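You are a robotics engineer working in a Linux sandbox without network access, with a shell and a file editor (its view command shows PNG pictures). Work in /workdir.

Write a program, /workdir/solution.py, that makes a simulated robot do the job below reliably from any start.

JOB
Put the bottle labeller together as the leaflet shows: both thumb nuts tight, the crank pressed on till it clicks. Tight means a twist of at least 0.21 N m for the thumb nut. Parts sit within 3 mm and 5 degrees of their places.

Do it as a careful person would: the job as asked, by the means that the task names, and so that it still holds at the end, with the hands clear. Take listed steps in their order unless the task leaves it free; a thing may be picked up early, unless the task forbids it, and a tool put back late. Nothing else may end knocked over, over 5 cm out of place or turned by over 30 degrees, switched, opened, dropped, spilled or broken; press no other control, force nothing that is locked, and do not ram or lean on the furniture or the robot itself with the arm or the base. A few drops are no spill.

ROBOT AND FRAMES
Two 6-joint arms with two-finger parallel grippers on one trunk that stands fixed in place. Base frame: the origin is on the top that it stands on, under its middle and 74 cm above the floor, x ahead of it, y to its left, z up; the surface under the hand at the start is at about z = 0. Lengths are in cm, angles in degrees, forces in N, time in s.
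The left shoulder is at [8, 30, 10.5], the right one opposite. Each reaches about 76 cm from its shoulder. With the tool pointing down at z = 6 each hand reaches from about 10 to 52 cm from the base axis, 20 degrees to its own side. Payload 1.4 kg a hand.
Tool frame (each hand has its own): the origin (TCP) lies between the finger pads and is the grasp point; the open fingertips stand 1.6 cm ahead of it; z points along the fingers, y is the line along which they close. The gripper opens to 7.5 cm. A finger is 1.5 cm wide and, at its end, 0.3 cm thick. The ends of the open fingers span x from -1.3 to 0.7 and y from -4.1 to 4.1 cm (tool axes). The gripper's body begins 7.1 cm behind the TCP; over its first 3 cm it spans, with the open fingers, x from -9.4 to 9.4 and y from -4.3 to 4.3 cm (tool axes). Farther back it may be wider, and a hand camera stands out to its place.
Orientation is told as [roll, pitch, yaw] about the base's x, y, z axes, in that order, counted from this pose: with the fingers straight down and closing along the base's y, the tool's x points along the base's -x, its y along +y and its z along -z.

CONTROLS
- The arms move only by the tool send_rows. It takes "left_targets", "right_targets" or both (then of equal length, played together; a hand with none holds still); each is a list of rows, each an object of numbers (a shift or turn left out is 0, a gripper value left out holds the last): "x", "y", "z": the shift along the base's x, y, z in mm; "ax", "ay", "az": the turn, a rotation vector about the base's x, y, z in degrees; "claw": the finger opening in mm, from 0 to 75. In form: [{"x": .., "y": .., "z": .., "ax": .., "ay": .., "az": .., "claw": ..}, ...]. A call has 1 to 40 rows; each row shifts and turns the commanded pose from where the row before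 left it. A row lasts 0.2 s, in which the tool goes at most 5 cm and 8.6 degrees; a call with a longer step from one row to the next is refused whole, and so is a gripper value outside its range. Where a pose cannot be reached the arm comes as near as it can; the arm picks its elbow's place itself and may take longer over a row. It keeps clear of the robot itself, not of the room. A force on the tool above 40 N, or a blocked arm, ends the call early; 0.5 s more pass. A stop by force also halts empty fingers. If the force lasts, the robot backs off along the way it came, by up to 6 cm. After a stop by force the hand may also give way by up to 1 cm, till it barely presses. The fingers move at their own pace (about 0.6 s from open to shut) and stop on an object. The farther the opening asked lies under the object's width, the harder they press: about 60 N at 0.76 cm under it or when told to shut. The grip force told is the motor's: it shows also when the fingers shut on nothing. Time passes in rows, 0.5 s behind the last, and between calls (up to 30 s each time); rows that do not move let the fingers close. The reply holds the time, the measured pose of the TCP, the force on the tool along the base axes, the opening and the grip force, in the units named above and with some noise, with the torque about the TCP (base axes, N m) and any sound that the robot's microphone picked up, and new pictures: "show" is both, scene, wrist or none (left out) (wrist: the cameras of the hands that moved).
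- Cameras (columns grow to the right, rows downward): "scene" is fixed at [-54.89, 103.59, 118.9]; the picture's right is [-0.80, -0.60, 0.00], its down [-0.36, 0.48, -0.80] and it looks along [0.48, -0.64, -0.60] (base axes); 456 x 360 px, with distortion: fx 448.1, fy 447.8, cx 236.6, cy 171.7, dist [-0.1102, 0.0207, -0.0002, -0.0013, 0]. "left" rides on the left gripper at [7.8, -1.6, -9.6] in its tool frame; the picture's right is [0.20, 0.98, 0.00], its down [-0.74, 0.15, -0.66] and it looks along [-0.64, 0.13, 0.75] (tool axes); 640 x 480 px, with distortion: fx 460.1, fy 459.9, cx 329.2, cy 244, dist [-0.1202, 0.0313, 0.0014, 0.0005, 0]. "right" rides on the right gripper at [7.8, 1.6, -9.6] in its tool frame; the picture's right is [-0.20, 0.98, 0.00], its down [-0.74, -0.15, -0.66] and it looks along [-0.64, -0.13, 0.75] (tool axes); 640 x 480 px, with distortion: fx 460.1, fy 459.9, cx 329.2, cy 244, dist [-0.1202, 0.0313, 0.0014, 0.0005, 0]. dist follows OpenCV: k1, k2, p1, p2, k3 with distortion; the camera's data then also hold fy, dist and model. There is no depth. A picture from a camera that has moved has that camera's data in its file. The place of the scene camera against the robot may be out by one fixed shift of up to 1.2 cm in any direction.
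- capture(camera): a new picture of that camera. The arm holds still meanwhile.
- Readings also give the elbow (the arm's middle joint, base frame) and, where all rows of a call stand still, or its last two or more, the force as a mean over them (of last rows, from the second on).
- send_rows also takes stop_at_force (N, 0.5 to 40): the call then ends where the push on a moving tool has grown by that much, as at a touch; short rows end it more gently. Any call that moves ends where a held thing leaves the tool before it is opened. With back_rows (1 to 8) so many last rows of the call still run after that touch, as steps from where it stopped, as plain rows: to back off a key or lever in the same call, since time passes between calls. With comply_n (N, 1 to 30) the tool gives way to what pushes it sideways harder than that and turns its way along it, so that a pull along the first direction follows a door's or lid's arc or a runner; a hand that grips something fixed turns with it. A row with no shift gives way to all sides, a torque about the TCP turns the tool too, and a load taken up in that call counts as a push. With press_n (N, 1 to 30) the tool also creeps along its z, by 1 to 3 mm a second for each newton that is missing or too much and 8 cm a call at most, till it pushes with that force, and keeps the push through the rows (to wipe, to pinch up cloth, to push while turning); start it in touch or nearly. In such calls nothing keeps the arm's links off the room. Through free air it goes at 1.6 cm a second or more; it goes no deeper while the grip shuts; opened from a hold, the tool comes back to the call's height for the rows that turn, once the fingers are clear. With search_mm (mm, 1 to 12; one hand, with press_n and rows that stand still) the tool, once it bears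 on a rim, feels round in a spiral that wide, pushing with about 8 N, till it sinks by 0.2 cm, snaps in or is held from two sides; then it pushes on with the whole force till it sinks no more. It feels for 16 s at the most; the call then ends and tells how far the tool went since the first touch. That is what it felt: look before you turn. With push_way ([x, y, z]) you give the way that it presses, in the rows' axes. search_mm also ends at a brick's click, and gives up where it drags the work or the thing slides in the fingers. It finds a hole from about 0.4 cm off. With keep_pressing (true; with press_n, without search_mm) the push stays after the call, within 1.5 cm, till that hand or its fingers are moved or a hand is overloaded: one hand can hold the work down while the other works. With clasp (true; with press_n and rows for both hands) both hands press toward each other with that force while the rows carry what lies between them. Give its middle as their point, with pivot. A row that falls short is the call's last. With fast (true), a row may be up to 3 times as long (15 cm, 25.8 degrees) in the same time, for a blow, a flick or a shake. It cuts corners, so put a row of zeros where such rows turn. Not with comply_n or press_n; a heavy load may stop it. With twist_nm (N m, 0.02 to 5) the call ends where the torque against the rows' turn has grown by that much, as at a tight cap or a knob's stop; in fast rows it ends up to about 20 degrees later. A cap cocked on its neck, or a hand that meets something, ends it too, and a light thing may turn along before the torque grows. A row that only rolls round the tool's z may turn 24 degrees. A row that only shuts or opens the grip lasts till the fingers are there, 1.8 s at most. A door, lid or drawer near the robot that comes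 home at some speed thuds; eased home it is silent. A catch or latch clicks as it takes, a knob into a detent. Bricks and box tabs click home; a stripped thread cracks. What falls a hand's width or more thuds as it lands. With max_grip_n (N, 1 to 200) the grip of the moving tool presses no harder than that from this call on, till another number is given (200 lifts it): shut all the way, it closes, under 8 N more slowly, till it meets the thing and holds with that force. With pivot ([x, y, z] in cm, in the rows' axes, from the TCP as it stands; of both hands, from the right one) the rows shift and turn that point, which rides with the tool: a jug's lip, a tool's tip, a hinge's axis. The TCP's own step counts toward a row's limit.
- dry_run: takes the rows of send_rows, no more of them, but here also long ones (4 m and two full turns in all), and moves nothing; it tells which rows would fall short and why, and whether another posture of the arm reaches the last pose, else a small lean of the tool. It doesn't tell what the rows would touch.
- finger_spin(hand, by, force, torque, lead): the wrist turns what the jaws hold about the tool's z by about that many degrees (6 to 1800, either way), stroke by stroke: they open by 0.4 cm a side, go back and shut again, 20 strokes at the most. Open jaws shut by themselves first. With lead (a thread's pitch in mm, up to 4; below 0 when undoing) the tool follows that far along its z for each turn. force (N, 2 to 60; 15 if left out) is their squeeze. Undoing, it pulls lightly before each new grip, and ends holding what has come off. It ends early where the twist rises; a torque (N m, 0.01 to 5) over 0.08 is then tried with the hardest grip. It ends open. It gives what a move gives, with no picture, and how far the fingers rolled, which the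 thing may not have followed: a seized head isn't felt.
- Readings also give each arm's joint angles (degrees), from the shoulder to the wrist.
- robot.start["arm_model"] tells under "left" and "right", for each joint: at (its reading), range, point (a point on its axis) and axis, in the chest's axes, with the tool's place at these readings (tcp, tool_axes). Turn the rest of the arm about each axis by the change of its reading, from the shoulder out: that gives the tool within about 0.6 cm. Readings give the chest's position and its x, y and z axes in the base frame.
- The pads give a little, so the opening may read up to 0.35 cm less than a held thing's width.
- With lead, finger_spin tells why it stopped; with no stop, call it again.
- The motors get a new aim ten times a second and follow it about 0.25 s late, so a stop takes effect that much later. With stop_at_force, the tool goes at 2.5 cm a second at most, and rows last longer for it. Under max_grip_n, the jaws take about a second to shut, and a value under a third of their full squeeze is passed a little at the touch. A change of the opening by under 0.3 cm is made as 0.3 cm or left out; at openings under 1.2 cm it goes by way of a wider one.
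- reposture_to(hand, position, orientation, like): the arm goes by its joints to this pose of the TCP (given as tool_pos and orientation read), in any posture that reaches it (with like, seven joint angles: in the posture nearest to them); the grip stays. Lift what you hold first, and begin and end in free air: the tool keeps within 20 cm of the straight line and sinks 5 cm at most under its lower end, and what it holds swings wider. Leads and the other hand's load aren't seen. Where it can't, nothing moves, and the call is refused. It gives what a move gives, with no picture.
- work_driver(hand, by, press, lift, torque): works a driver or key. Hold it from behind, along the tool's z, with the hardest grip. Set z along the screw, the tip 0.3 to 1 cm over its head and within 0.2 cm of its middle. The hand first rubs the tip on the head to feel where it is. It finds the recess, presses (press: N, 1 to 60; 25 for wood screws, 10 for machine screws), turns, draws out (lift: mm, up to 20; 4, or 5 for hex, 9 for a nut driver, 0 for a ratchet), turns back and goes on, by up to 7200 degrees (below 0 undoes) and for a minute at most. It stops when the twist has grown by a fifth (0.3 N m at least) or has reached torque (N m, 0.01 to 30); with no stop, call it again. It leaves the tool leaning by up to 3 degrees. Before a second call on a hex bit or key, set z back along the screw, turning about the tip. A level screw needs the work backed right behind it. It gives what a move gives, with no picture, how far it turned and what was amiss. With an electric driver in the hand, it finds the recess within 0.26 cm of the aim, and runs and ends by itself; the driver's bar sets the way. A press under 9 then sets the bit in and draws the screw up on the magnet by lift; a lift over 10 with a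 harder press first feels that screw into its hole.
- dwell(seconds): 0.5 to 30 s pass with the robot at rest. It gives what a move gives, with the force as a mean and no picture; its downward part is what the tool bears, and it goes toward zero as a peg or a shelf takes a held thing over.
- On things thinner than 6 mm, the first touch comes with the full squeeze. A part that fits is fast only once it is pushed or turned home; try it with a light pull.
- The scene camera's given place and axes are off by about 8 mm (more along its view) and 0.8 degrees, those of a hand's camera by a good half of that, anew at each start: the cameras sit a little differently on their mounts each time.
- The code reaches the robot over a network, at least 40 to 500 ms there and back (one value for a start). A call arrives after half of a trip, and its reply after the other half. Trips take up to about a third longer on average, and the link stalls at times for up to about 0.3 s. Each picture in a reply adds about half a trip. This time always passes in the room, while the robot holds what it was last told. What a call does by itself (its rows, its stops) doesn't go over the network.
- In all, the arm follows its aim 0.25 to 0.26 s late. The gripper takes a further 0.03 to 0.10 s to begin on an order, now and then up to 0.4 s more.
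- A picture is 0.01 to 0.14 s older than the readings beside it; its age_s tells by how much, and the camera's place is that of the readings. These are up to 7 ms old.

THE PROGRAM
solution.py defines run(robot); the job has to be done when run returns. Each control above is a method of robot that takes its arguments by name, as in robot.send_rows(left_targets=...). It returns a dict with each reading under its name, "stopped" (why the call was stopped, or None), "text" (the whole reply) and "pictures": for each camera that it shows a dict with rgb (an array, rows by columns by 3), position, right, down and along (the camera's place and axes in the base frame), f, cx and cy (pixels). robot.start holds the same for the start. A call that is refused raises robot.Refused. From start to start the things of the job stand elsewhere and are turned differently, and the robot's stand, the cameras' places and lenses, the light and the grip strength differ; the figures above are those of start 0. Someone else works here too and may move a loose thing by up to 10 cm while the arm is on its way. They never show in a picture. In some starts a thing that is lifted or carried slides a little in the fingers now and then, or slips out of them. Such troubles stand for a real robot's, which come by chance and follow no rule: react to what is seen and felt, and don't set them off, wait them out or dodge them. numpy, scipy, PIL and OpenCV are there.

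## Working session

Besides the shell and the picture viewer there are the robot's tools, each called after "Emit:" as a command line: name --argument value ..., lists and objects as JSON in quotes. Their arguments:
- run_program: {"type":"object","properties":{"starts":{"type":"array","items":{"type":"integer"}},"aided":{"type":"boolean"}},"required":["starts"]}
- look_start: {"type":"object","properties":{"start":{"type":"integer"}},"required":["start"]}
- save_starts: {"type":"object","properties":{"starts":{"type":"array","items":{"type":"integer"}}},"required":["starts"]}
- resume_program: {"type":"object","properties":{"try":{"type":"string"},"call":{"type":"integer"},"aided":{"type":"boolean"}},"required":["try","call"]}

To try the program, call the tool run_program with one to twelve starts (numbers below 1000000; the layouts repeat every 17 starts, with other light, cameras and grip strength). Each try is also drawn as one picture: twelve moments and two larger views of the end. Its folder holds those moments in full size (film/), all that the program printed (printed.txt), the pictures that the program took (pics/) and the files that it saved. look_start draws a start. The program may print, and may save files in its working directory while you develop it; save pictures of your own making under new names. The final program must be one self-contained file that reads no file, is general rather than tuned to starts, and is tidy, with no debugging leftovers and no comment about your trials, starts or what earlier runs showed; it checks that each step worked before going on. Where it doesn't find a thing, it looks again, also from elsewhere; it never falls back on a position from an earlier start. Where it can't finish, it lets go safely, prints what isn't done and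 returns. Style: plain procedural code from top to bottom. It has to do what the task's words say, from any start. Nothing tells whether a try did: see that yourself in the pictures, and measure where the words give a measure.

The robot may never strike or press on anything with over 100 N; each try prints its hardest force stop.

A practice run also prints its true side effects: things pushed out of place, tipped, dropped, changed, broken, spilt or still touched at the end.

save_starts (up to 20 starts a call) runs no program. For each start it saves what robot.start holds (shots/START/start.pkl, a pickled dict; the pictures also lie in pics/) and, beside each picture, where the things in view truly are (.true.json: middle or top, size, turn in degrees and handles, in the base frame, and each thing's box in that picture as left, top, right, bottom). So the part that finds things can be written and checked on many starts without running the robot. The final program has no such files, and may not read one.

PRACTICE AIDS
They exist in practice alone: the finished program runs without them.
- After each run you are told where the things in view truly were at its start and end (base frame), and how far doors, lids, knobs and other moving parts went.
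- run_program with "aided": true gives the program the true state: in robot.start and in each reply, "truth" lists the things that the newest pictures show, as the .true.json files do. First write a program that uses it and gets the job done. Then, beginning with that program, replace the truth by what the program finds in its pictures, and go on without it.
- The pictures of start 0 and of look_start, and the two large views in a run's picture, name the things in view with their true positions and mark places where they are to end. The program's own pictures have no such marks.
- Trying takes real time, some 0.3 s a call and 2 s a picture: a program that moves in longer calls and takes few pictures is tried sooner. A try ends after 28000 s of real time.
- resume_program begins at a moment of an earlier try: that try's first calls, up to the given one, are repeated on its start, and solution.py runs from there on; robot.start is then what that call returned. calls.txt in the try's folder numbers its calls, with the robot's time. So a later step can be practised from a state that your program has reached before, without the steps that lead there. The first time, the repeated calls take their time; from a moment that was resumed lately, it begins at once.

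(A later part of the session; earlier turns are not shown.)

```bash
cd /workdir && cat src/00_head.py src/10_arm.py src/20_shapes.py
```

```text
"""Puts the bottle labeller together, in the order of its leaflet.

Lengths are in cm and angles in radians. Things are found by fitting the edges of their shapes to the
pictures of the hand cameras; the same pictures calibrate the arms against the deck and the boards.
"""
from itertools import product

import cv2
import numpy as np
from numpy.linalg import inv, norm
from scipy.optimize import least_squares
from scipy.spatial import ConvexHull
from scipy.spatial.transform import Rotation

DOWN = np.diag([-1.0, 1.0, -1.0])
UP = np.array([0.0, 0.0, 1.0])
MIDDLE = np.array([32.0, 0.0, 0.0])
JOINT_LOW = np.array([-140, -80, 32, -88, -84, -118])
JOINT_HIGH = np.array([140, 112, 165, 88, 84, 118])
PARKED = {'right': np.radians([-22, -18, 88, 78, 0, 0]), 'left': np.radians([35, -18, 88, 78, 0, 0])}
LIFT, PULL = np.radians([0, -1, 0, 0, 0, 0]), np.radians([0, -1, 1.3, -0.3, 0, 0])
RANDOM = np.random.default_rng(0)
ARM, THINGS, STATE = {}, {}, {}


# ---------------------------------------------------------------- arms

def turn(v):
    return cv2.Rodrigues(np.asarray(v, float))[0]


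def turn_of(R):
    return Rotation.from_matrix(R).as_rotvec()


def about(axis, a):
    """Rotations about a coordinate axis, for one angle or an array of angles."""
    a = np.asarray(a, float)
    R = np.zeros(a.shape + (3, 3))
    i, j = (axis + 1) % 3, (axis + 2) % 3
    R[..., axis, axis] = 1
    R[..., i, i] = R[..., j, j] = np.cos(a)
    R[..., j, i] = np.sin(a)
    R[..., i, j] = -np.sin(a)
    return R


def frame(R=np.eye(3), t=(0, 0, 0)):
    R, t = np.asarray(R, float), np.asarray(t, float)
    T = np.zeros(np.broadcast_shapes(R.shape[:-2], t.shape[:-1]) + (4, 4))
    T[..., :3, :3], T[..., :3, 3], T[..., 3, 3] = R, t, 1
    return T


def shift(x=0.0, y=0.0, z=0.0):
    return frame(t=(x, y, z))


def apply(T, P):
    return P @ np.swapaxes(T[..., :3, :3], -1, -2) + (T[:3, 3] if T.ndim == 2 else T[..., None, :3, 3])


def nudged(T, x, pivot):
    """The frame T shifted by x[:3] and turned by x[3:] about the pivot."""
    R = turn(x[3:])
    return frame(R, pivot + x[:3] - R @ pivot) @ T


def unit(v):
    return v / (norm(v, axis=-1, keepdims=True) + 1e-12)


def set_up_arm(hand, start):
    model = start['arm_model'][hand]
    at = np.radians(model['at'])
    point = np.array(model['point']) + start['chest position']
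    tcp = np.array(model['tcp']) + start['chest position']
    axes = np.array(model['tool_axes'])
    upper, fore = point[3] - point[1], point[4] - point[3]
    wrist = point[6] + axes[2] * ((point[5] - point[6]) @ axes[2])
    ARM[hand] = dict(
        base=np.r_[point[0, :2], point[1, 2]], out=norm((point[1] - point[0])[:2]),
        upper=norm(upper), fore=norm(fore), drop=norm(wrist - point[4]),
        tool=axes @ (tcp - wrist), bend=at[1] + at[3] - np.arccos(fore[2] / norm(fore)),
        fix=np.zeros(18), load=None)
    told = inv(read_pose(hand)) @ camera_pose(start['pictures'][hand])
    ARM[hand].update(aim=joints(hand), told=told, mount=told)


def forward(hand, q):
    """The tool's frame, and points and axes of the joints, for joint angles as they are read."""
    a = ARM[hand]
    q = np.asarray(q, float)
    spin = about(2, q[..., 0])
    out, side, up = spin[..., 0], spin[..., 1], spin[..., 2]

    def link(length, angle):
        return length * (np.sin(angle)[..., None] * out + np.cos(angle)[..., None] * up)

    shoulder = a['base'] + a['out'] * out
    elbow = shoulder + link(a['upper'], q[..., 1])
    knuckle = elbow + link(a['fore'], q[..., 1] + q[..., 2] - a['bend'])
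    pitch = q[..., 1] + q[..., 2] + q[..., 3]
    wrist = knuckle + link(a['drop'], pitch)
    R4 = spin @ about(1, pitch)
    R = R4 @ about(0, q[..., 4]) @ about(2, q[..., 5])
    points = np.stack([a['base'] + 0 * out, shoulder, elbow, knuckle, wrist, wrist], -2)
    axes = np.stack([up, side, side, side, R4[..., 0], R[..., 2]], -2)
    return frame(R, wrist + R @ a['tool']), points, axes


def inverse(hand, T):
    """Joint angles for a tool frame (or an array of them), and their margin to the limits in degrees."""
    a = ARM[hand]
    R = T[..., :3, :3]
    w = T[..., :3, 3] - R @ a['tool'] - a['base']
    q1 = np.arctan2(w[..., 1], w[..., 0])
    L = about(2, -q1) @ R
    q5 = -np.arcsin(np.clip(L[..., 1, 2], -1, 1))
    q6 = np.arctan2(L[..., 1, 0], L[..., 1, 1])
    pitch = np.arctan2(L[..., 0, 2], L[..., 2, 2]) % (2 * np.pi)
    r = np.hypot(w[..., 0], w[..., 1]) - a['out'] - a['drop'] * np.sin(pitch)
    z = w[..., 2] - a['drop'] * np.cos(pitch)
    c = (r * r + z * z - a['upper'] ** 2 - a['fore'] ** 2) / (2 * a['upper'] * a['fore'])
    e = np.arccos(np.clip(c, -1, 1))
    q2 = np.arctan2(r, z) - np.arctan2(a['fore'] * np.sin(e), a['upper'] + a['fore'] * np.cos(e))
    q = np.stack([q1, q2, e + a['bend'], pitch - q2 - e - a['bend'], q5, q6], -1)
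    margin = np.minimum(np.degrees(q) - JOINT_LOW, JOINT_HIGH - np.degrees(q)).min(-1)
    return q, np.where(np.abs(c) < 1, margin, -99.0)


def camera_pose(picture):
    axes = np.array([picture['right'], picture['down'], picture['along']]).T
    return frame(Rotation.from_matrix(axes).as_matrix(), picture['position'])


def read_pose(hand):
    reply = STATE['reply']
    R = Rotation.from_euler('xyz', reply[hand + '_orientation'], degrees=True).as_matrix()
    return frame(R @ DOWN, reply[hand + '_tool_pos'])


def joints(hand):
    return inverse(hand, read_pose(hand))[0]


def opening(hand):
    return STATE['reply'][hand + '_gripper_width']


def base_fix(hand):
    return nudged(np.eye(4), ARM[hand]['fix'][6:12], MIDDLE)


def tool_fix(hand):
    return nudged(np.eye(4), ARM[hand]['fix'][12:], np.zeros(3))


def true_pose(hand, q=None):
    """Where the tool truly is, by the calibration, when the joints read q."""
    q = joints(hand) if q is None else q
    return base_fix(hand) @ forward(hand, q + ARM[hand]['fix'][:6])[0] @ tool_fix(hand)


def solve(hand, T):
    """Joint readings that put the tool truly at T, and their margin to the limits."""
    q, margin = inverse(hand, inv(base_fix(hand)) @ T @ inv(tool_fix(hand)))
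    q = q - ARM[hand]['fix'][:6]
    room = np.minimum(np.degrees(q) - JOINT_LOW, JOINT_HIGH - np.degrees(q)).min(-1)
    return q, np.where(margin > -99, room, -99.0)


# ---------------------------------------------------------------- shapes
# A shape is made of upright cylinders (x, y, r, z0, z1) and boxes (x0, x1, y0, y1, z0, z1).
# Rings (x, y, r, z) and slots (x0, x1, y0, y1, z) are the rims of its holes.
# Its colour is two tints and their tolerance, and the range of its brightness, all against the table's white.
# Its ups are those of its own directions that may point upward where it lies, the likeliest first.
# A shape that is easily mistaken has a least score of its own at which it counts as found.

def bore(r, height, y=0.0):
    return [(0, y, r, 0), (0, y, r, height)]


def leaning(*angles):
    return [(np.sin(a), 0, np.cos(a)) for a in np.radians(angles)]


BLACK, WHITE = (0.0, -0.04, 0.19, -9, -0.55), (0.01, 0.02, 0.13, -0.8, 9)
BOARD = (-12.8, 12.8, -12.8, 12.8, 0, 0.8)
SHAPES = {
    'deck': dict(
        box=[(-7.97, 7.97, -12.55, 12.55, 0.08, 1.6), (-0.63, 4.71, -11.88, -10.16, 1.6, 2.98),
             (3.08, 4.02, -4.99, -4.05, 1.6, 6.93)],
        cyl=[(-4.97, y, 0.39, 1.6, 7.87) for y in (0.39, -3.21, -10.42)]
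        + [(-4.97, -6.82, 0.69, 1.6, 6.82), (-4.97, -6.82, 0.38, 6.82, 8.89), (1.83, 7.18, 0.58, 1.6, 7.85),
           (1.83, 7.18, 0.38, 7.85, 9.5), (3.55, -4.52, 0.45, 6.93, 8.12)],
        slot=[(0, 4.08, -11.32, -10.72, 2.98)], step=0.3),
    'left board': dict(box=[BOARD], step=0.4),
    'right board': dict(box=[BOARD], step=0.4),
    'holders': dict(
        box=[(-10.9, -7.1, y - 0.4, y + 0.4, 0.8, 1.6) for y in (-1.6, 5.4)]
        + [(x - 0.3, x + 0.3, y - 0.4, y + 0.4, 1.6, 2.2) for x in (-10.6, -7.4) for y in (-1.6, 5.4)]
        + [(x - 0.3, x + 0.3, -11, -7, 0.8, 1.8) for x in (6.9, 8.1)] + [(9.5, 10.5, -0.8, 0.2, 0.8, 2.0)],
        cyl=[(x, y, 0.33, 0.8, 2.2) for x, y in ((-1, -5.8), (-1.5, 2.3), (-1, 9.2), (5.8, -0.4))]),
    'leaflet': dict(box=[(0, 32.4, -21, 21, -0.4, 0)], step=0.6),
    'reel plate': dict(cyl=[(0, 0, 5, 0, 0.4), (0, 0, 1.85, 0.4, 2.2)], ring=bore(0.63, 2.2),
                       colour=(-0.47, -0.88, 0.25, -9, 9), ups=leaning(0, 12, 155, 180)),
    'label reel': dict(cyl=[(0, 0, 2.9, 0, 4.5)], ring=bore(1.9, 4.5) + bore(2.13, 4.5),
                       colour=(0.06, 0.2, 0.14, -1, 9), ups=leaning(0, 14, 90)),
    'reel cover': dict(cyl=[(0, 0, 1.85, 0, 0.6), (0, 0, 4, 0.6, 0.9), (0, 0, 1.29, 0.9, 2.2)], ring=bore(0.63, 2.2),
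                       colour=BLACK, ups=leaning(0, 14, 155, 180)),
    'thumb nut': dict(cyl=[(0, 0, 0.8, 0, 0.58), (0, 0, 1.51, 0.64, 1.28), (0, 0, 1.39, 0.58, 1.4)],
                      ring=bore(0.46, 1.4), colour=(0.31, 1.3, 0.25, -9, 9), ups=leaning(0, 180, 22, 45, 90, 160)),
    'guide roller': dict(cyl=[(0, 0, 1.1, 0.08, 4.92), (0, 0, 1.01, 0, 5)], ring=bore(0.55, 5), colour=WHITE,
                         least=0.5, ups=leaning(0, 90, 65, 45, 20)),
    'press roller': dict(cyl=[(0, 0, 1.6, 0.08, 4.92), (0, 0, 1.51, 0, 5)], ring=bore(0.55, 5),
                         colour=(1.0, 1.25, 0.22, -9, 9), ups=leaning(0, 90, 65, 45, 20)),
    'bridge bar': dict(box=[(-1.3, 1.3, -6.8, 6.8, 0, 0.8)],
                       ring=[r for y in (-5.4, -1.8, 1.8, 5.4) for r in bore(0.46, 0.8, y)],
                       colour=(1.5, 0.88, 0.25, -9, 9), ups=[(0, 0, 1), (0, 0.15, 1), (0, 0.4, 1), (1, 0, 0)]),
    'peel plate': dict(box=[(-2, 2, -0.25, 0.25, 0, 5.6)],
                       ups=[(0, 0, 1), (0, 1, 0), (1, 0, 0), (0.35, 1, 0), (0, 1, 0.35), (0, 1, 1)]),
    'winding spool': dict(cyl=[(0, 0, 2.6, 0, 0.3), (0, 0, 1.75, 0.3, 5.1), (0, 0, 2.6, 5.1, 5.4)],
                          slot=[(-0.54, 0.54, -0.54, 0.54, z) for z in (0, 5.4)],
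                          colour=(-0.68, 0.15, 0.2, -9, 9), ups=leaning(0, 14, 90)),
    'crank': dict(cyl=[(0, 0, 1.2, 0, 1.9), (4, 0, 0.76, 1.8, 4.45)], box=[(0, 4.76, -0.64, 0.64, 1.2, 1.8)],
                  ring=[(0, 0, 0.48, 0)], colour=BLACK,
                  ups=[(0.1, 1, 0), (0.1, -1, 0), (-0.35, 0, 1), (0.6, 0, -1)]),
}
HELD_ON_BOARD = {'bridge bar': shift(-9, 2, 1.6), 'peel plate': frame(about(2, np.pi / 2), (7.5, -9, 0.8))}

# The parts in the leaflet's order: x, y and z of the seat on the deck, and the height at which the part enters.
SEATS = {
    'reel plate': (1.83, 7.18, 1.6, 9.5), 'label reel': (1.83, 7.18, 2.0, 9.5), 'reel cover': (1.83, 7.18, 5.9, 9.5),
    'thumb nut 1': (1.83, 7.18, 8.1, 9.5), 'guide roller 1': (-4.97, 0.39, 1.6, 7.9),
    'guide roller 2': (-4.97, -3.21, 1.6, 7.9), 'press roller': (-4.97, -10.42, 1.6, 7.9),
    'bridge bar': (-4.97, -5.015, 6.8, 8.9), 'thumb nut 2': (-4.97, -6.82, 7.6, 8.9),
    'peel plate': (2.04, -11.02, 1.6, 3.0), 'winding spool': (3.55, -4.52, 1.6, 8.15), 'crank': (3.55, -4.52, 7.0, 8.15)}
# How the crank may turn on its shaft, and how the peel plate may lean in its slot.
PLAY = {'crank': frame(about(2, np.radians(np.arange(-16, 17, 4)))),
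        'peel plate': shift(z=0.7) @ frame(about(0, np.radians(np.arange(-6, 7, 1.5)))) @ shift(z=-0.7)}
HOVER = 1.6
LEAD = 0.125
TIGHT = 0.21
FOUND, SEEN, SURE, CLEAR = 0.33, 0.42, 0.5, 0.58
```

```bash
cd /workdir && cat src/30_space.py src/40_moves.py
```

```text
# ---------------------------------------------------------------- free space

def shape_of(name):
    return SHAPES[name.rstrip(' 12')]


def corners(shape):
    """Points round the rims of a shape's solids."""
    if 'corners' not in shape:
        points = []
        for x, y, r, z0, z1 in shape.get('cyl', []):
            a = np.linspace(0, 2 * np.pi, 8 + 4 * int(r), endpoint=False)
            points += [(x + r * np.cos(b), y + r * np.sin(b), z) for b in a for z in (z0, z1)]
        for x0, x1, y0, y1, z0, z1 in shape.get('box', []):
            points += [(x, y, z) for x in np.linspace(x0, x1, 3) for y in np.linspace(y0, y1, 5) for z in (z0, z1)]
        shape['corners'] = np.array(points)
    return shape['corners']


def middle_of(shape):
    return (corners(shape).min(0) + corners(shape).max(0)) / 2


def centre(name):
    return apply(THINGS[name], middle_of(shape_of(name)))


def seat(name):
    return THINGS['deck'] @ shift(*SEATS[name][:3])


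def entry_of(name):
    """How far over its seat a part is as it enters."""
    return SEATS[name][3] - SEATS[name][2]


def off_seat(name, T):
    """How far a part's axis is beside and over where it belongs, and how far it leans."""
    T, middle = inv(seat(name)) @ T, middle_of(shape_of(name)) * UP
    off, level = apply(T, middle) - middle, (T @ handling(name)['same'])[:, 2, 2].max()
    return norm(off[:2]), off[2], np.arccos(np.clip(level, -1, 1))


def yaw_of(T):
    return np.arctan2(T[..., 1, 0], T[..., 0, 0])


def gap_to_shape(shape, Q):
    gaps = []
    for x, y, r, z0, z1 in shape.get('cyl', []):
        gaps.append(np.c_[np.hypot(Q[:, 0] - x, Q[:, 1] - y) - r, np.maximum(z0 - Q[:, 2], Q[:, 2] - z1)])
    for box in shape.get('box', []):
        gaps.append(np.maximum(box[0::2] - Q, Q - box[1::2]))
    return np.min([norm(np.maximum(g, 0), axis=1) + np.minimum(g.max(1), 0) for g in gaps], 0)


def gap_to_things(P, skip=(), table=True):
    """Distance from each point to the table and to the things on it, exact up to 6 cm."""
    flat = P.reshape(-1, 3)
    gaps = flat[:, 2] - (STATE['unseen height'] if table else -20)
    for name, T in THINGS.items():
        if name not in skip:
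            rim = apply(T, corners(shape_of(name)))
            low = np.flatnonzero(flat[:, 2] < rim[:, 2].max() + 6)
            near = low[(np.abs(flat[low, :2] - rim[:, :2].mean(0)) < np.ptp(rim[:, :2], axis=0) / 2 + 7).all(1)]
            if len(near):
                gaps[near] = np.minimum(gaps[near], gap_to_shape(shape_of(name), apply(inv(T), flat[near])))
    return gaps.reshape(P.shape[:-1])


def gap_to_room(P):
    """Distance to the walls on the right, to the posts and feet of the robot and to where the leaflet may be."""
    x, y, z = P[..., 0], P[..., 1], P[..., 2]
    gaps = [y + 70, np.maximum(y - STATE['wall'], 27 - x), np.hypot(x - 1, y) - 7]
    for arm in ARM.values():
        ahead, aside = np.abs(x - arm['base'][0]), np.abs(y - arm['base'][1])
        gaps.append(np.maximum(np.hypot(ahead, aside) - 6.5, z - 15))
        gaps.append(np.maximum(np.maximum(ahead - 4.9, aside - 11.8), z - 6.8))
    if 'leaflet' not in THINGS:
        gaps.append(np.maximum(0.8 * (47 - x) + 0.58 * z, -37 - y))
    return np.min(gaps, 0)


def finger_balls():
    """Balls (x, y, z, r) that fill one finger, whose pad lies in the plane y = 0."""
    balls, z = [], 1.45
    while z > -7:
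        r = np.interp(-z, [-1.6, 1.1, 5], [0.15, 0.39, 1.2])
        back = np.interp(-z, [-1.6, 1.3, 3.1, 5, 6.5], [-0.3, -3.0, -4.7, -7.6, -9.4])
        count = int((0.68 - back) / max(0.4, 1.7 * r)) + 1
        balls += [(x, r, z, r + 0.03 * (1.45 - z)) for x in np.linspace(back + r, 0.68 - r, count)]
        z -= max(0.4, 1.5 * r)
    return np.array(balls)


FINGER_BALLS = finger_balls()
BODY_BALLS = np.array([(x, y, -9.0, 2.3) for x in (-7.6, -4.4, -1.2) for y in (-3, 0, 3)]
                      + [(-4.4, 0, -13, 3.8), (-4.4, 0, -17, 4.2)])


def hand_balls(hand, width):
    finger = FINGER_BALLS + (0, width / 2, 0, 0)
    eye = ARM[hand]['mount'][:3, 3]
    stalk = [np.r_[eye + (0.5, 0, -0.5), 2.2], np.r_[eye - (2.5, 0, 0), 1.2], np.r_[eye - (5, 0, 0), 1.2]]
    return np.vstack([finger, finger * (1, -1, 1, 1), BODY_BALLS, stalk])


def clearance(hand, q, width, skip=(), load=None):
    """The least gap round the hand, and round the points of its load, at each of the postures q."""
    balls = hand_balls(hand, width)
    if load is not None:
        balls = np.vstack([balls, np.c_[load, np.zeros(len(load))]])
    P = apply(true_pose(hand, q), balls[:, :3])
    _, links, axes = forward(hand, q)
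    shoulder, upper = links[:, None, 1], links[:, None, 2] - links[:, None, 1]
    along = np.clip(((P - shoulder) * upper).sum(-1) / (upper * upper).sum(-1), 0, 1)
    to_arm = norm(P - shoulder - along[..., None] * upper, axis=-1) - 4
    gaps = np.minimum(np.minimum(gap_to_things(P, skip), gap_to_room(P)), to_arm) - balls[:, 3]
    motors = np.stack([links[:, 3], links[:, 4] - 6 * axes[:, 4]], 1)
    to_motors = np.minimum(gap_to_things(motors, skip), gap_to_room(motors)).min(1) - 4.8
    to_axis = 0.4 * (norm((links[:, 4] - links[:, 0])[:, :2], axis=1) - 7)
    return np.min([gaps.min(1), to_motors, to_axis], 0)


# ---------------------------------------------------------------- moving

class Trouble(Exception):
    """A step did not go as planned; the scene has to be looked at again."""


def call(control, **arguments):
    try:
        STATE['reply'] = getattr(STATE['robot'], control)(**arguments)
    except STATE['robot'].Refused as refusal:
        raise Trouble('a move was refused: %s' % refusal)
    heard = str(STATE['reply'].get('heard'))
    snap, pop = max(heard.rfind('snap'), heard.rfind('click')), heard.rfind('pop')
    if snap != pop:
        STATE['clicked'] = snap > pop
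    return STATE['reply']


def send(hand, path, claw=None, **options):
    """Plays a path of joint aims as rows. Returns whether it ran to its end."""
    path = np.vstack([ARM[hand]['aim'], path])
    T = forward(hand, path)[0]
    steps = np.c_[10 * np.diff(T[:, :3, 3], axis=0),
                  np.degrees(turn_of(T[1:, :3, :3] @ np.swapaxes(T[:-1, :3, :3], 1, 2)))]
    rows = [dict(zip(('x', 'y', 'z', 'ax', 'ay', 'az'), step.tolist())) for step in steps]
    if claw is not None:
        rows[0]['claw'] = float(np.clip(10 * claw, 0, 75))
    for first in range(0, len(rows), 40):
        reply = call('send_rows', **{hand + '_targets': rows[first:first + 40]}, **options)
        if reply['stopped'] or any('out of reach' in key for key in reply):
            ARM[hand]['aim'] = joints(hand)
            return False
    ARM[hand]['aim'] = path[-1]
    return True


def set_claw(hand, width, **options):
    send(hand, [ARM[hand]['aim']] * 2, claw=width, **options)


def paced(hand, knots):
    """A path through these postures, in rows that start and end gently."""
    dense = np.vstack([np.linspace(a, b, 12)[1:] for a, b in zip(knots[:-1], knots[1:])])
    dense = np.vstack([knots[0], dense])
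    T = forward(hand, dense)[0]
    swing = norm(turn_of(T[1:, :3, :3] @ np.swapaxes(T[:-1, :3, :3], 1, 2)), axis=1)
    effort = np.maximum(norm(np.diff(T[:, :3, 3], axis=0), axis=1) / 2.0, swing / 0.085)
    effort = np.r_[0, np.cumsum(np.maximum(effort, np.abs(np.diff(dense, axis=0)).max(1) / 0.085) + 1e-6)]
    s = np.linspace(0, 1, int(1.1 * effort[-1]) + 3)[1:]
    s = (s * s * (3 - 2 * s) + s) / 2 * effort[-1]
    return np.stack([np.interp(s, effort, column) for column in dense.T], 1)


def load_points(hand):
    load = ARM[hand]['load']
    if load:
        rim = corners(shape_of(load['name']))
        return apply(load['pose'], np.vstack([rim, rim[::3] * (0.5, 0.5, 1), rim[:2] * (0, 0, 1)]))


def postures_near(hand, q, count=24):
    """Postures round about q, most of them higher: the tool shifted as it is, or the arm lifted and drawn in."""
    shifts = unit(UP + RANDOM.normal(0, 0.7, (count, 3))) * RANDOM.uniform(3, 12, (count, 1))
    shifted, margin = solve(hand, frame(t=shifts) @ true_pose(hand, q))
    drawn = q + RANDOM.uniform(0, 20, (count, 1)) * LIFT + RANDOM.uniform(0, 30, (count, 1)) * PULL
    near = np.vstack([shifted[margin > -99], drawn + RANDOM.normal(0, 0.1, (count, 6))])
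    return RANDOM.permutation(np.clip(near, np.radians(JOINT_LOW + 2), np.radians(JOINT_HIGH - 2)))


def route(hand, goal, width):
    """A path to the goal posture that keeps clear of everything known, or None."""
    start, load = ARM[hand]['aim'], load_points(hand)
    ends = np.array([start, goal])
    end_gaps, end_places = clearance(hand, ends, width, load=load), forward(hand, ends)[0][:, :3, 3]

    def is_free(*knots):
        path = paced(hand, knots)
        away = norm(forward(hand, path)[0][:, None, :3, 3] - end_places, axis=2)
        needed = np.minimum(wanted, (end_gaps + 0.15 * away).min(1) - 0.2)
        return (clearance(hand, path, width, load=load) >= needed).all()

    for wanted in (1.8, 1.2, 0.6):
        for a, b in sorted(product((0, 6, 13, 24), repeat=2), key=sum):
            if is_free(start, start + a * LIFT, goal + b * LIFT, goal):
                return paced(hand, [start, start + a * LIFT, goal + b * LIFT, goal])
        exits = [[q for q in postures_near(hand, end) if is_free(end, q)][:10] for end in ends]
        pairs = sorted(product(*exits), key=lambda pair: norm(np.diff([start, *pair, goal], axis=0), axis=1).sum())
        for detour in (False, True):
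            for a, b in pairs:
                knots = [a, postures_near(hand, (a + b) / 2, 1)[0], b] if detour else [a, b]
                if is_free(*knots):
                    return paced(hand, [start, *knots, goal])


def travel(hand, goal, width=None):
    """Goes to a posture. The fingers close to the width before it, or open to it afterwards."""
    if width and width < opening(hand) - 0.3:
        set_claw(hand, width)
    path = route(hand, goal, opening(hand))
    if path is None:
        raise Trouble('no free way for the %s hand' % hand)
    if not send(hand, path):
        raise Trouble('the %s hand was stopped on its way' % hand)
    if width and width > opening(hand) + 0.3:
        set_claw(hand, width)


def aimed(hand):
    return true_pose(hand, ARM[hand]['aim'])


def slide(hand, T, pace=1.0, **options):
    """Moves the aim in a straight line to the true pose T."""
    here = aimed(hand)
    way = change(here, T, here[:3, 3])
    count = int(max(norm(way[:3]) / pace, norm(way[3:]) / 0.05)) + 1
    q, margin = solve(hand, np.array([nudged(here, way * (i + 1) / count, here[:3, 3]) for i in range(count)]))
    if margin.min() < -1.5:
        raise Trouble('the %s hand cannot reach that far' % hand)
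    if not send(hand, q, **options):
        raise Trouble('the %s hand was stopped' % hand)


def miss(hand, T, point):
    """The shift and turn that would take the tool to T, as they show at a point that rides with the tool."""
    here = true_pose(hand)
    return change(here, T, apply(here, point))


def correct(hand, x, point, pace=0.5):
    slide(hand, nudged(aimed(hand), x, apply(aimed(hand), point)), pace)


def push(hand, depth):
    correct(hand, np.r_[0, 0, -depth, 0, 0, 0], np.zeros(3), 0.3)


def home_in(hand, T, way, heights, point=np.zeros(3)):
    """Goes to each of the heights over T, along the way, making up for what the soft joints fall short."""
    for height in heights:
        x = miss(hand, shift(*height * way) @ T, point)
        along = x[:3] @ way * way
        correct(hand, np.r_[along + 0.8 * (x[:3] - along), 0.6 * x[3:]], point)


def rise(hand, way=UP, least=2.0):
    """Backs off along the way till the hand and its load are clear of things, as far as the arm reaches."""
    here, heights = aimed(hand), np.arange(0.5, 14, 0.5)
    q, margin = solve(hand, frame(t=heights[:, None] * way) @ here)
    count = np.argmin(np.r_[margin > 0, False])
    if count:
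        gaps = clearance(hand, q[:count], opening(hand), load=load_points(hand))
        last = np.argmax(np.minimum(gaps, 1.5) - 9 * (heights[:count] < least) + 0.001 * np.minimum(heights[:count], least))
        slide(hand, shift(*heights[last] * way) @ here, 0.6)


def park(hand):
    if np.abs(ARM[hand]['aim'] - PARKED[hand]).max() > 0.05:
        travel(hand, PARKED[hand])


def make_room(hand):
    park('left' if hand == 'right' else 'right')
```

```bash
cd /workdir && cat src/50_seeing.py
```

```text
# ---------------------------------------------------------------- seeing

WIDTH, HEIGHT = 700, 530
LEVELS = 4096
FINGER_EDGES = [[(0.68, 0.29, 1.56), (0.68, 0.78, -1.1), (0.68, 2.42, -5.05)],
                [(0.55, 0, 1.6), (-0.25, 0, 1.58), (-0.5, 0, 1.42), (-1.45, 0, 0.48), (-3.0, 0.06, -1.28),
                 (-4.65, 0.2, -3.08)]]
FINGER_PIECES = [
    [(x, y, 1.6) for x in (0.68, -0.3) for y in (0, 0.29)] + [(x, y, -1.1) for x in (0.68, -2.9) for y in (0, 0.78)],
    [(x, y, -1.1) for x in (0.68, -2.9) for y in (0, 0.78)] + [(x, 2.65, -5.5) for x in (0.68, -6.8)]
    + [(x, y, -7.2) for x in (0.68, -8.2) for y in (0.3, 2.65)]]
BODY_PIECE = [(x, y, z) for x in (-9.4, 1.0) for y in (-6, 6) for z in (-6.3, -10)]
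HULLS = [np.unique(ConvexHull(p).equations.round(5), axis=0) for p in FINGER_PIECES + [BODY_PIECE]]


def make_view(hand, picture):
    """An undistorted picture as brightness and two tints, with the state of the hand that took it."""
    f, cx, cy = picture['f'], picture['cx'], picture['cy']
    lens = np.array([[f, 0, cx], [0, picture['fy'], cy], [0, 0, 1]])
    ideal = np.array([[f, 0, cx + 30], [0, f, cy + 25], [0, 0, 1]])
    mx, my = cv2.initUndistortRectifyMap(lens, np.array(picture['dist']), None, ideal, (WIDTH, HEIGHT), cv2.CV_32FC1)
    rgb = cv2.remap(picture['rgb'], mx, my, cv2.INTER_CUBIC, borderMode=cv2.BORDER_REPLICATE)
    r, g, b = cv2.split(np.log(cv2.GaussianBlur(rgb.astype(np.float32), (0, 0), 0.8) + 20))
    image = np.dstack([(r + g + b) / 3, 1.5 * (r - g), 1.5 * ((r + g) / 2 - b)])
    rows, columns = picture['rgb'].shape[:2]
    view = dict(hand=hand, f=f, c=ideal[:2, 2], width=opening(hand), load=ARM[hand]['load'],
                q=inverse(hand, camera_pose(picture) @ inv(ARM[hand]['told']))[0],
                image=(LEVELS * image).astype(np.int16),
                inside=(mx > 3) & (my > 3) & (mx < columns - 4) & (my < rows - 4))
    place_view(view)
    return view


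def place_view(view):
    view['tool'] = true_pose(view['hand'], view['q'])
    view['T'] = view['tool'] @ ARM[view['hand']]['mount']


def look(hand):
    return make_view(hand, STATE['robot'].capture(camera=hand)['pictures'][hand])


def project(view, P):
    c = (P - view['T'][:3, 3]) @ view['T'][:3, :3]
    return view['f'] * c[..., :2] / np.maximum(c[..., 2:], 0.5) + view['c']


def shades(view):
    return view['image'].astype(np.float32) / LEVELS


def halved(image):
    return image[1::2, 1::2].copy()


def pixel(image, u):
    """The values of an image, or of a halved one, at the pixels u, and zero outside it."""
    column, row, step = np.rint(u[..., 0]).astype(int), np.rint(u[..., 1]).astype(int), HEIGHT // len(image)
    inside = (column >= 0) & (column < WIDTH) & (row >= 0) & (row < HEIGHT)
    return image[row * inside // step, column * inside // step] * inside


def segment(a, b, step):
    a, b = np.array(a, float), np.array(b, float)
    count = max(2, int(norm(b - a) / step))
    return np.c_[a + (np.arange(count)[:, None] + 0.5) / count * (b - a), np.tile(unit(b - a), (count, 1))]


def circle(x, y, r, z, step):
    a = np.linspace(0, 2 * np.pi, max(12, int(2 * np.pi * r / step)), endpoint=False)
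    return np.c_[x + r * np.cos(a), y + r * np.sin(a), z + 0 * a, -np.sin(a), np.cos(a), 0 * a]


def edges(shape, eye):
    """Points and tangents along a shape's sharp edges, and along its round sides as seen from the eye."""
    step = shape.get('step', 0.2)
    if 'edges' not in shape:
        found = [circle(x, y, r, z, step) for x, y, r, *ends in shape.get('cyl', []) + shape.get('ring', [])
                 for z in ends]
        for x0, x1, y0, y1, *ends in shape.get('box', []) + shape.get('slot', []):
            rim = [(x0, y0), (x1, y0), (x1, y1), (x0, y1)]
            found += [segment(rim[i - 1] + (z,), rim[i] + (z,), step) for i in range(4) for z in ends]
            found += [segment(p + (ends[0],), p + (ends[1],), step) for p in rim if len(ends) == 2]
        shape['edges'] = np.vstack(found)
    found = [shape['edges']]
    for x, y, r, z0, z1 in shape.get('cyl', []):
        away = np.hypot(eye[0] - x, eye[1] - y)
        for side in (-1, 1) if away > r else ():
            a = np.arctan2(eye[1] - y, eye[0] - x) + side * np.arccos(r / away)
            foot = (x + r * np.cos(a), y + r * np.sin(a))
            found.append(segment(foot + (z0,), foot + (z1,), step))
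    return np.vstack(found)


def behind_shape(shape, Q, eye, shrink):
    """Which of the points Q the shape hides from the eye, all in the shape's frame."""
    D, hidden = eye - Q + 1e-9, np.zeros(len(Q), bool)
    for x, y, r, z0, z1 in shape.get('cyl', []):
        p, a = Q[:, :2] - (x, y), (D[:, :2] ** 2).sum(1)
        b = (p * D[:, :2]).sum(1) / a
        half = np.sqrt(np.maximum(b * b - ((p * p).sum(1) - (r - shrink) ** 2) / a, 0))
        low, high = (z0 + shrink - Q[:, 2]) / D[:, 2], (z1 - shrink - Q[:, 2]) / D[:, 2]
        enter = np.maximum(np.maximum(-b - half, np.minimum(low, high)), 0)
        hidden |= enter < np.minimum(np.minimum(-b + half, np.maximum(low, high)), 1)
    for box in shape.get('box', []):
        low, high = (np.add(box[0::2], shrink) - Q) / D, (np.subtract(box[1::2], shrink) - Q) / D
        hidden |= np.maximum(np.minimum(low, high).max(1), 0) < np.minimum(np.maximum(low, high).min(1), 1)
    return hidden


def behind_hand(hand, width, Q):
    """Which of the points Q, in the tool's frame, the hand hides from its own camera."""
    eye, hidden = ARM[hand]['mount'][:3, 3], np.zeros(len(Q), bool)
    for hull, side, out in [(h, s, width / 2) for h in HULLS[:2] for s in (-1, 1)] + [(HULLS[2], 1, 0)]:
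        p, e = Q * (1, side, 1) - (0, out, 0), eye * (1, side, 1) - (0, out, 0)
        rate = (e - p) @ hull[:, :3].T + 1e-9
        s = (0.08 - p @ hull[:, :3].T - hull[:, 3]) / rate
        hidden |= np.maximum(np.where(rate < 0, s, 0).max(1), 0) < np.minimum(np.where(rate > 0, s, 1).min(1), 1)
    return hidden


def behind_things(view, P, name):
    """Which of the points P are hidden by things other than the named one."""
    eye, hidden = view['T'][:3, 3], np.zeros(len(P), bool)
    others = dict(THINGS)
    if view['load']:
        others[view['load']['name']] = view['tool'] @ view['load']['pose']
    u = project(view, P)
    for other, T in others.items():
        if other != name and len(P):
            box = project(view, apply(T, corners(shape_of(other))))
            near = ((u > box.min(0) - 15) & (u < box.max(0) + 15)).all(1) & ~hidden
            if near.any():
                hidden[near] = behind_shape(shape_of(other), apply(inv(T), P[near]), apply(inv(T), eye), 0.12)
    return hidden


def own_edges(view, name, T):
    """Points and tangents of the edges that the thing itself does not hide; fewer where they point at the eye."""
    eye = apply(inv(T), view['T'][:3, 3])
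    E = edges(shape_of(name), eye)
    across = norm(np.cross(E[:, 3:], unit(E[:, :3] - eye)), axis=1)
    E = E[1.5 * across > 0.618 * np.arange(len(E)) % 1]
    E = E[~behind_shape(shape_of(name), E[:, :3], eye, 0.012)]
    return apply(T, E[:, :3]), E[:, 3:] @ T[:3, :3].T


def normals(view, P, tangents):
    u = project(view, P)
    return u, unit((project(view, P + 0.01 * tangents) - u)[..., ::-1] * (-1, 1))


def outline(view, name, T):
    """The edge points of a thing that should show in a view, their pixels and their normals there."""
    P, tangents = own_edges(view, name, T)
    u, n = normals(view, P, tangents)
    shows = pixel(view['inside'], u) & ((P - view['T'][:3, 3]) @ view['T'][:3, 2] > 2)
    shows[shows] = ~behind_hand(view['hand'], view['width'], apply(inv(view['tool']), P[shows]))
    shows[shows] = ~behind_things(view, P[shows], name)
    return P[shows], u[shows], n[shows]


def match(view, u, n, reach, faint=0.04):
    """Offsets along the normals to the nearest clear edge in the picture, and how clear each is."""
    s = np.arange(-int(reach) - 2, int(reach) + 3, dtype=np.float32)
    profile = 0
    for aside in (-1.2, 0, 1.2):
        at = (u[:, None] + s[:, None] * n[:, None] + aside * (n[:, ::-1] * (1, -1))[:, None]).astype(np.float32)
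        profile = profile + cv2.remap(view['image'], at[..., 0], at[..., 1], cv2.INTER_LINEAR,
                                      borderMode=cv2.BORDER_REPLICATE) / (3 * LEVELS)
    slope = norm(profile[:, 2:] - profile[:, :-2], axis=2) / 2
    a, b, c, s = slope[:, :-2], slope[:, 1:-1], slope[:, 2:], s[2:-2]
    merit = ((b >= a) & (b > c)) * b / (b + faint) * np.exp(-0.5 * (s / (0.7 * reach)) ** 2)
    best = np.arange(len(u)), merit.argmax(1)
    a, b, c = a[best], b[best], c[best]
    offset = s[best[1]] + np.clip(0.5 * (a - c) / (a - 2 * b + c - 1e-9), -0.5, 0.5)
    return offset, (merit[best] > 0) * b * b / (b * b + 0.02 ** 2)


def slopes(view, P, n, pivot):
    """How far each edge moves along its normal in the picture, per shift and turn about the pivot."""
    c = (P - view['T'][:3, 3]) @ view['T'][:3, :3]
    g = view['f'] / c[:, 2:] * np.c_[n, -(n * c[:, :2]).sum(1) / c[:, 2]] @ view['T'][:3, :3].T
    return np.c_[g, np.cross(P - pivot, g)]


def change(A, B, pivot):
    """The shift and turn about the pivot that take frame A to frame B."""
    M = B @ inv(A)
    return np.concatenate([apply(M, pivot) - pivot, turn_of(M[:3, :3])])


def fit(name, T, views, reaches, spread, slack=1.5, axes=np.eye(3)):
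    """Refines a thing's pose on its edges in the views.

    The spread is how far the pose may be off, as six deviations along the axes. Each view may also
    be off by some pixels of slack. Returns the pose, the share of edges found, their number and the
    information that they give.
    """
    middle, first, size = middle_of(shape_of(name)), T, 6 + 2 * len(views)
    stiff = np.diag(np.r_[spread, np.repeat(slack * np.ones(len(views)), 2)] ** -2.0)
    stiff[:6, :6] = np.kron(np.eye(2), axes) @ stiff[:6, :6] @ np.kron(np.eye(2), axes.T)
    offsets = np.zeros((len(views), 2))
    for reach in reaches:
        pivot, rows, misses, weights = apply(T, middle), [], [], []
        for i, view in enumerate(views):
            P, u, n = outline(view, name, T)
            if len(P) > 3:
                miss, weight = match(view, u + offsets[i], n, reach)
                row = np.zeros((len(P), size))
                row[:, :6], row[:, 6 + 2 * i:8 + 2 * i] = slopes(view, P, n, pivot), n
                rows.append(row), misses.append(miss), weights.append(weight)
        if not rows:
            return T, 0.0, 0, np.zeros((6, 6))
        J, miss, weight = np.vstack(rows), np.concatenate(misses), np.concatenate(weights)
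        drift, x = np.r_[change(first, T, pivot), offsets.ravel()], np.zeros(size)
        for _ in range(5):
            w = weight / (1 + ((miss - J @ x) / (0.35 * reach)) ** 2) ** 2 / max(1.5, 0.5 * reach) ** 2
            information = J.T @ (J * w[:, None])
            x = np.linalg.solve(information + stiff, J.T @ (w * miss) - stiff @ drift)
        T, offsets = nudged(T, x[:6], pivot), offsets + x[6:].reshape(-1, 2)
    share = np.mean(weight * np.exp(-0.5 * (miss - J @ x) ** 2))
    return T, share, len(miss), information[:6, :6]


def fit_mount(view, mount):
    """Refines where the camera sits on its hand, on the edges of the fingers. Also returns the share of edges found."""
    lines = [(np.array(line) + (0, view['width'] / 2, 0)) * (1, side, 1) for line in FINGER_EDGES for side in (-1, 1)]
    E = np.vstack([segment(a, b, 0.1) for line in lines for a, b in zip(line[:-1], line[1:])])
    told = ARM[view['hand']]['told']
    stiff = np.diag(np.repeat([0.5, 0.005], 3) ** -2.0)
    for reach in (40, 30, 20, 12, 8, 5, 3, 2, 2):
        camera, eye = dict(view, T=mount), mount[:3, 3]
        u, n = normals(camera, E[:, :3], E[:, 3:])
        shows = (u[:, 0] > 40) & (u[:, 0] < WIDTH - 40) & (u[:, 1] < HEIGHT - 40)
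        miss, weight = match(camera, u[shows], n[shows], reach, faint=0.25)
        J, x = -slopes(camera, E[shows, :3], n[shows], eye), np.zeros(6)
        for _ in range(8):
            w = weight / (1 + ((miss - J @ x) / (0.3 * reach)) ** 2) ** 2 / (0.8 * reach) ** 2
            x = np.linalg.solve(J.T @ (J * w[:, None]) + stiff, J.T @ (w * miss) - stiff @ change(told, mount, eye))
        mount = nudged(mount, x, eye)
    return mount, np.mean(np.abs(miss - J @ x) < 1)
```

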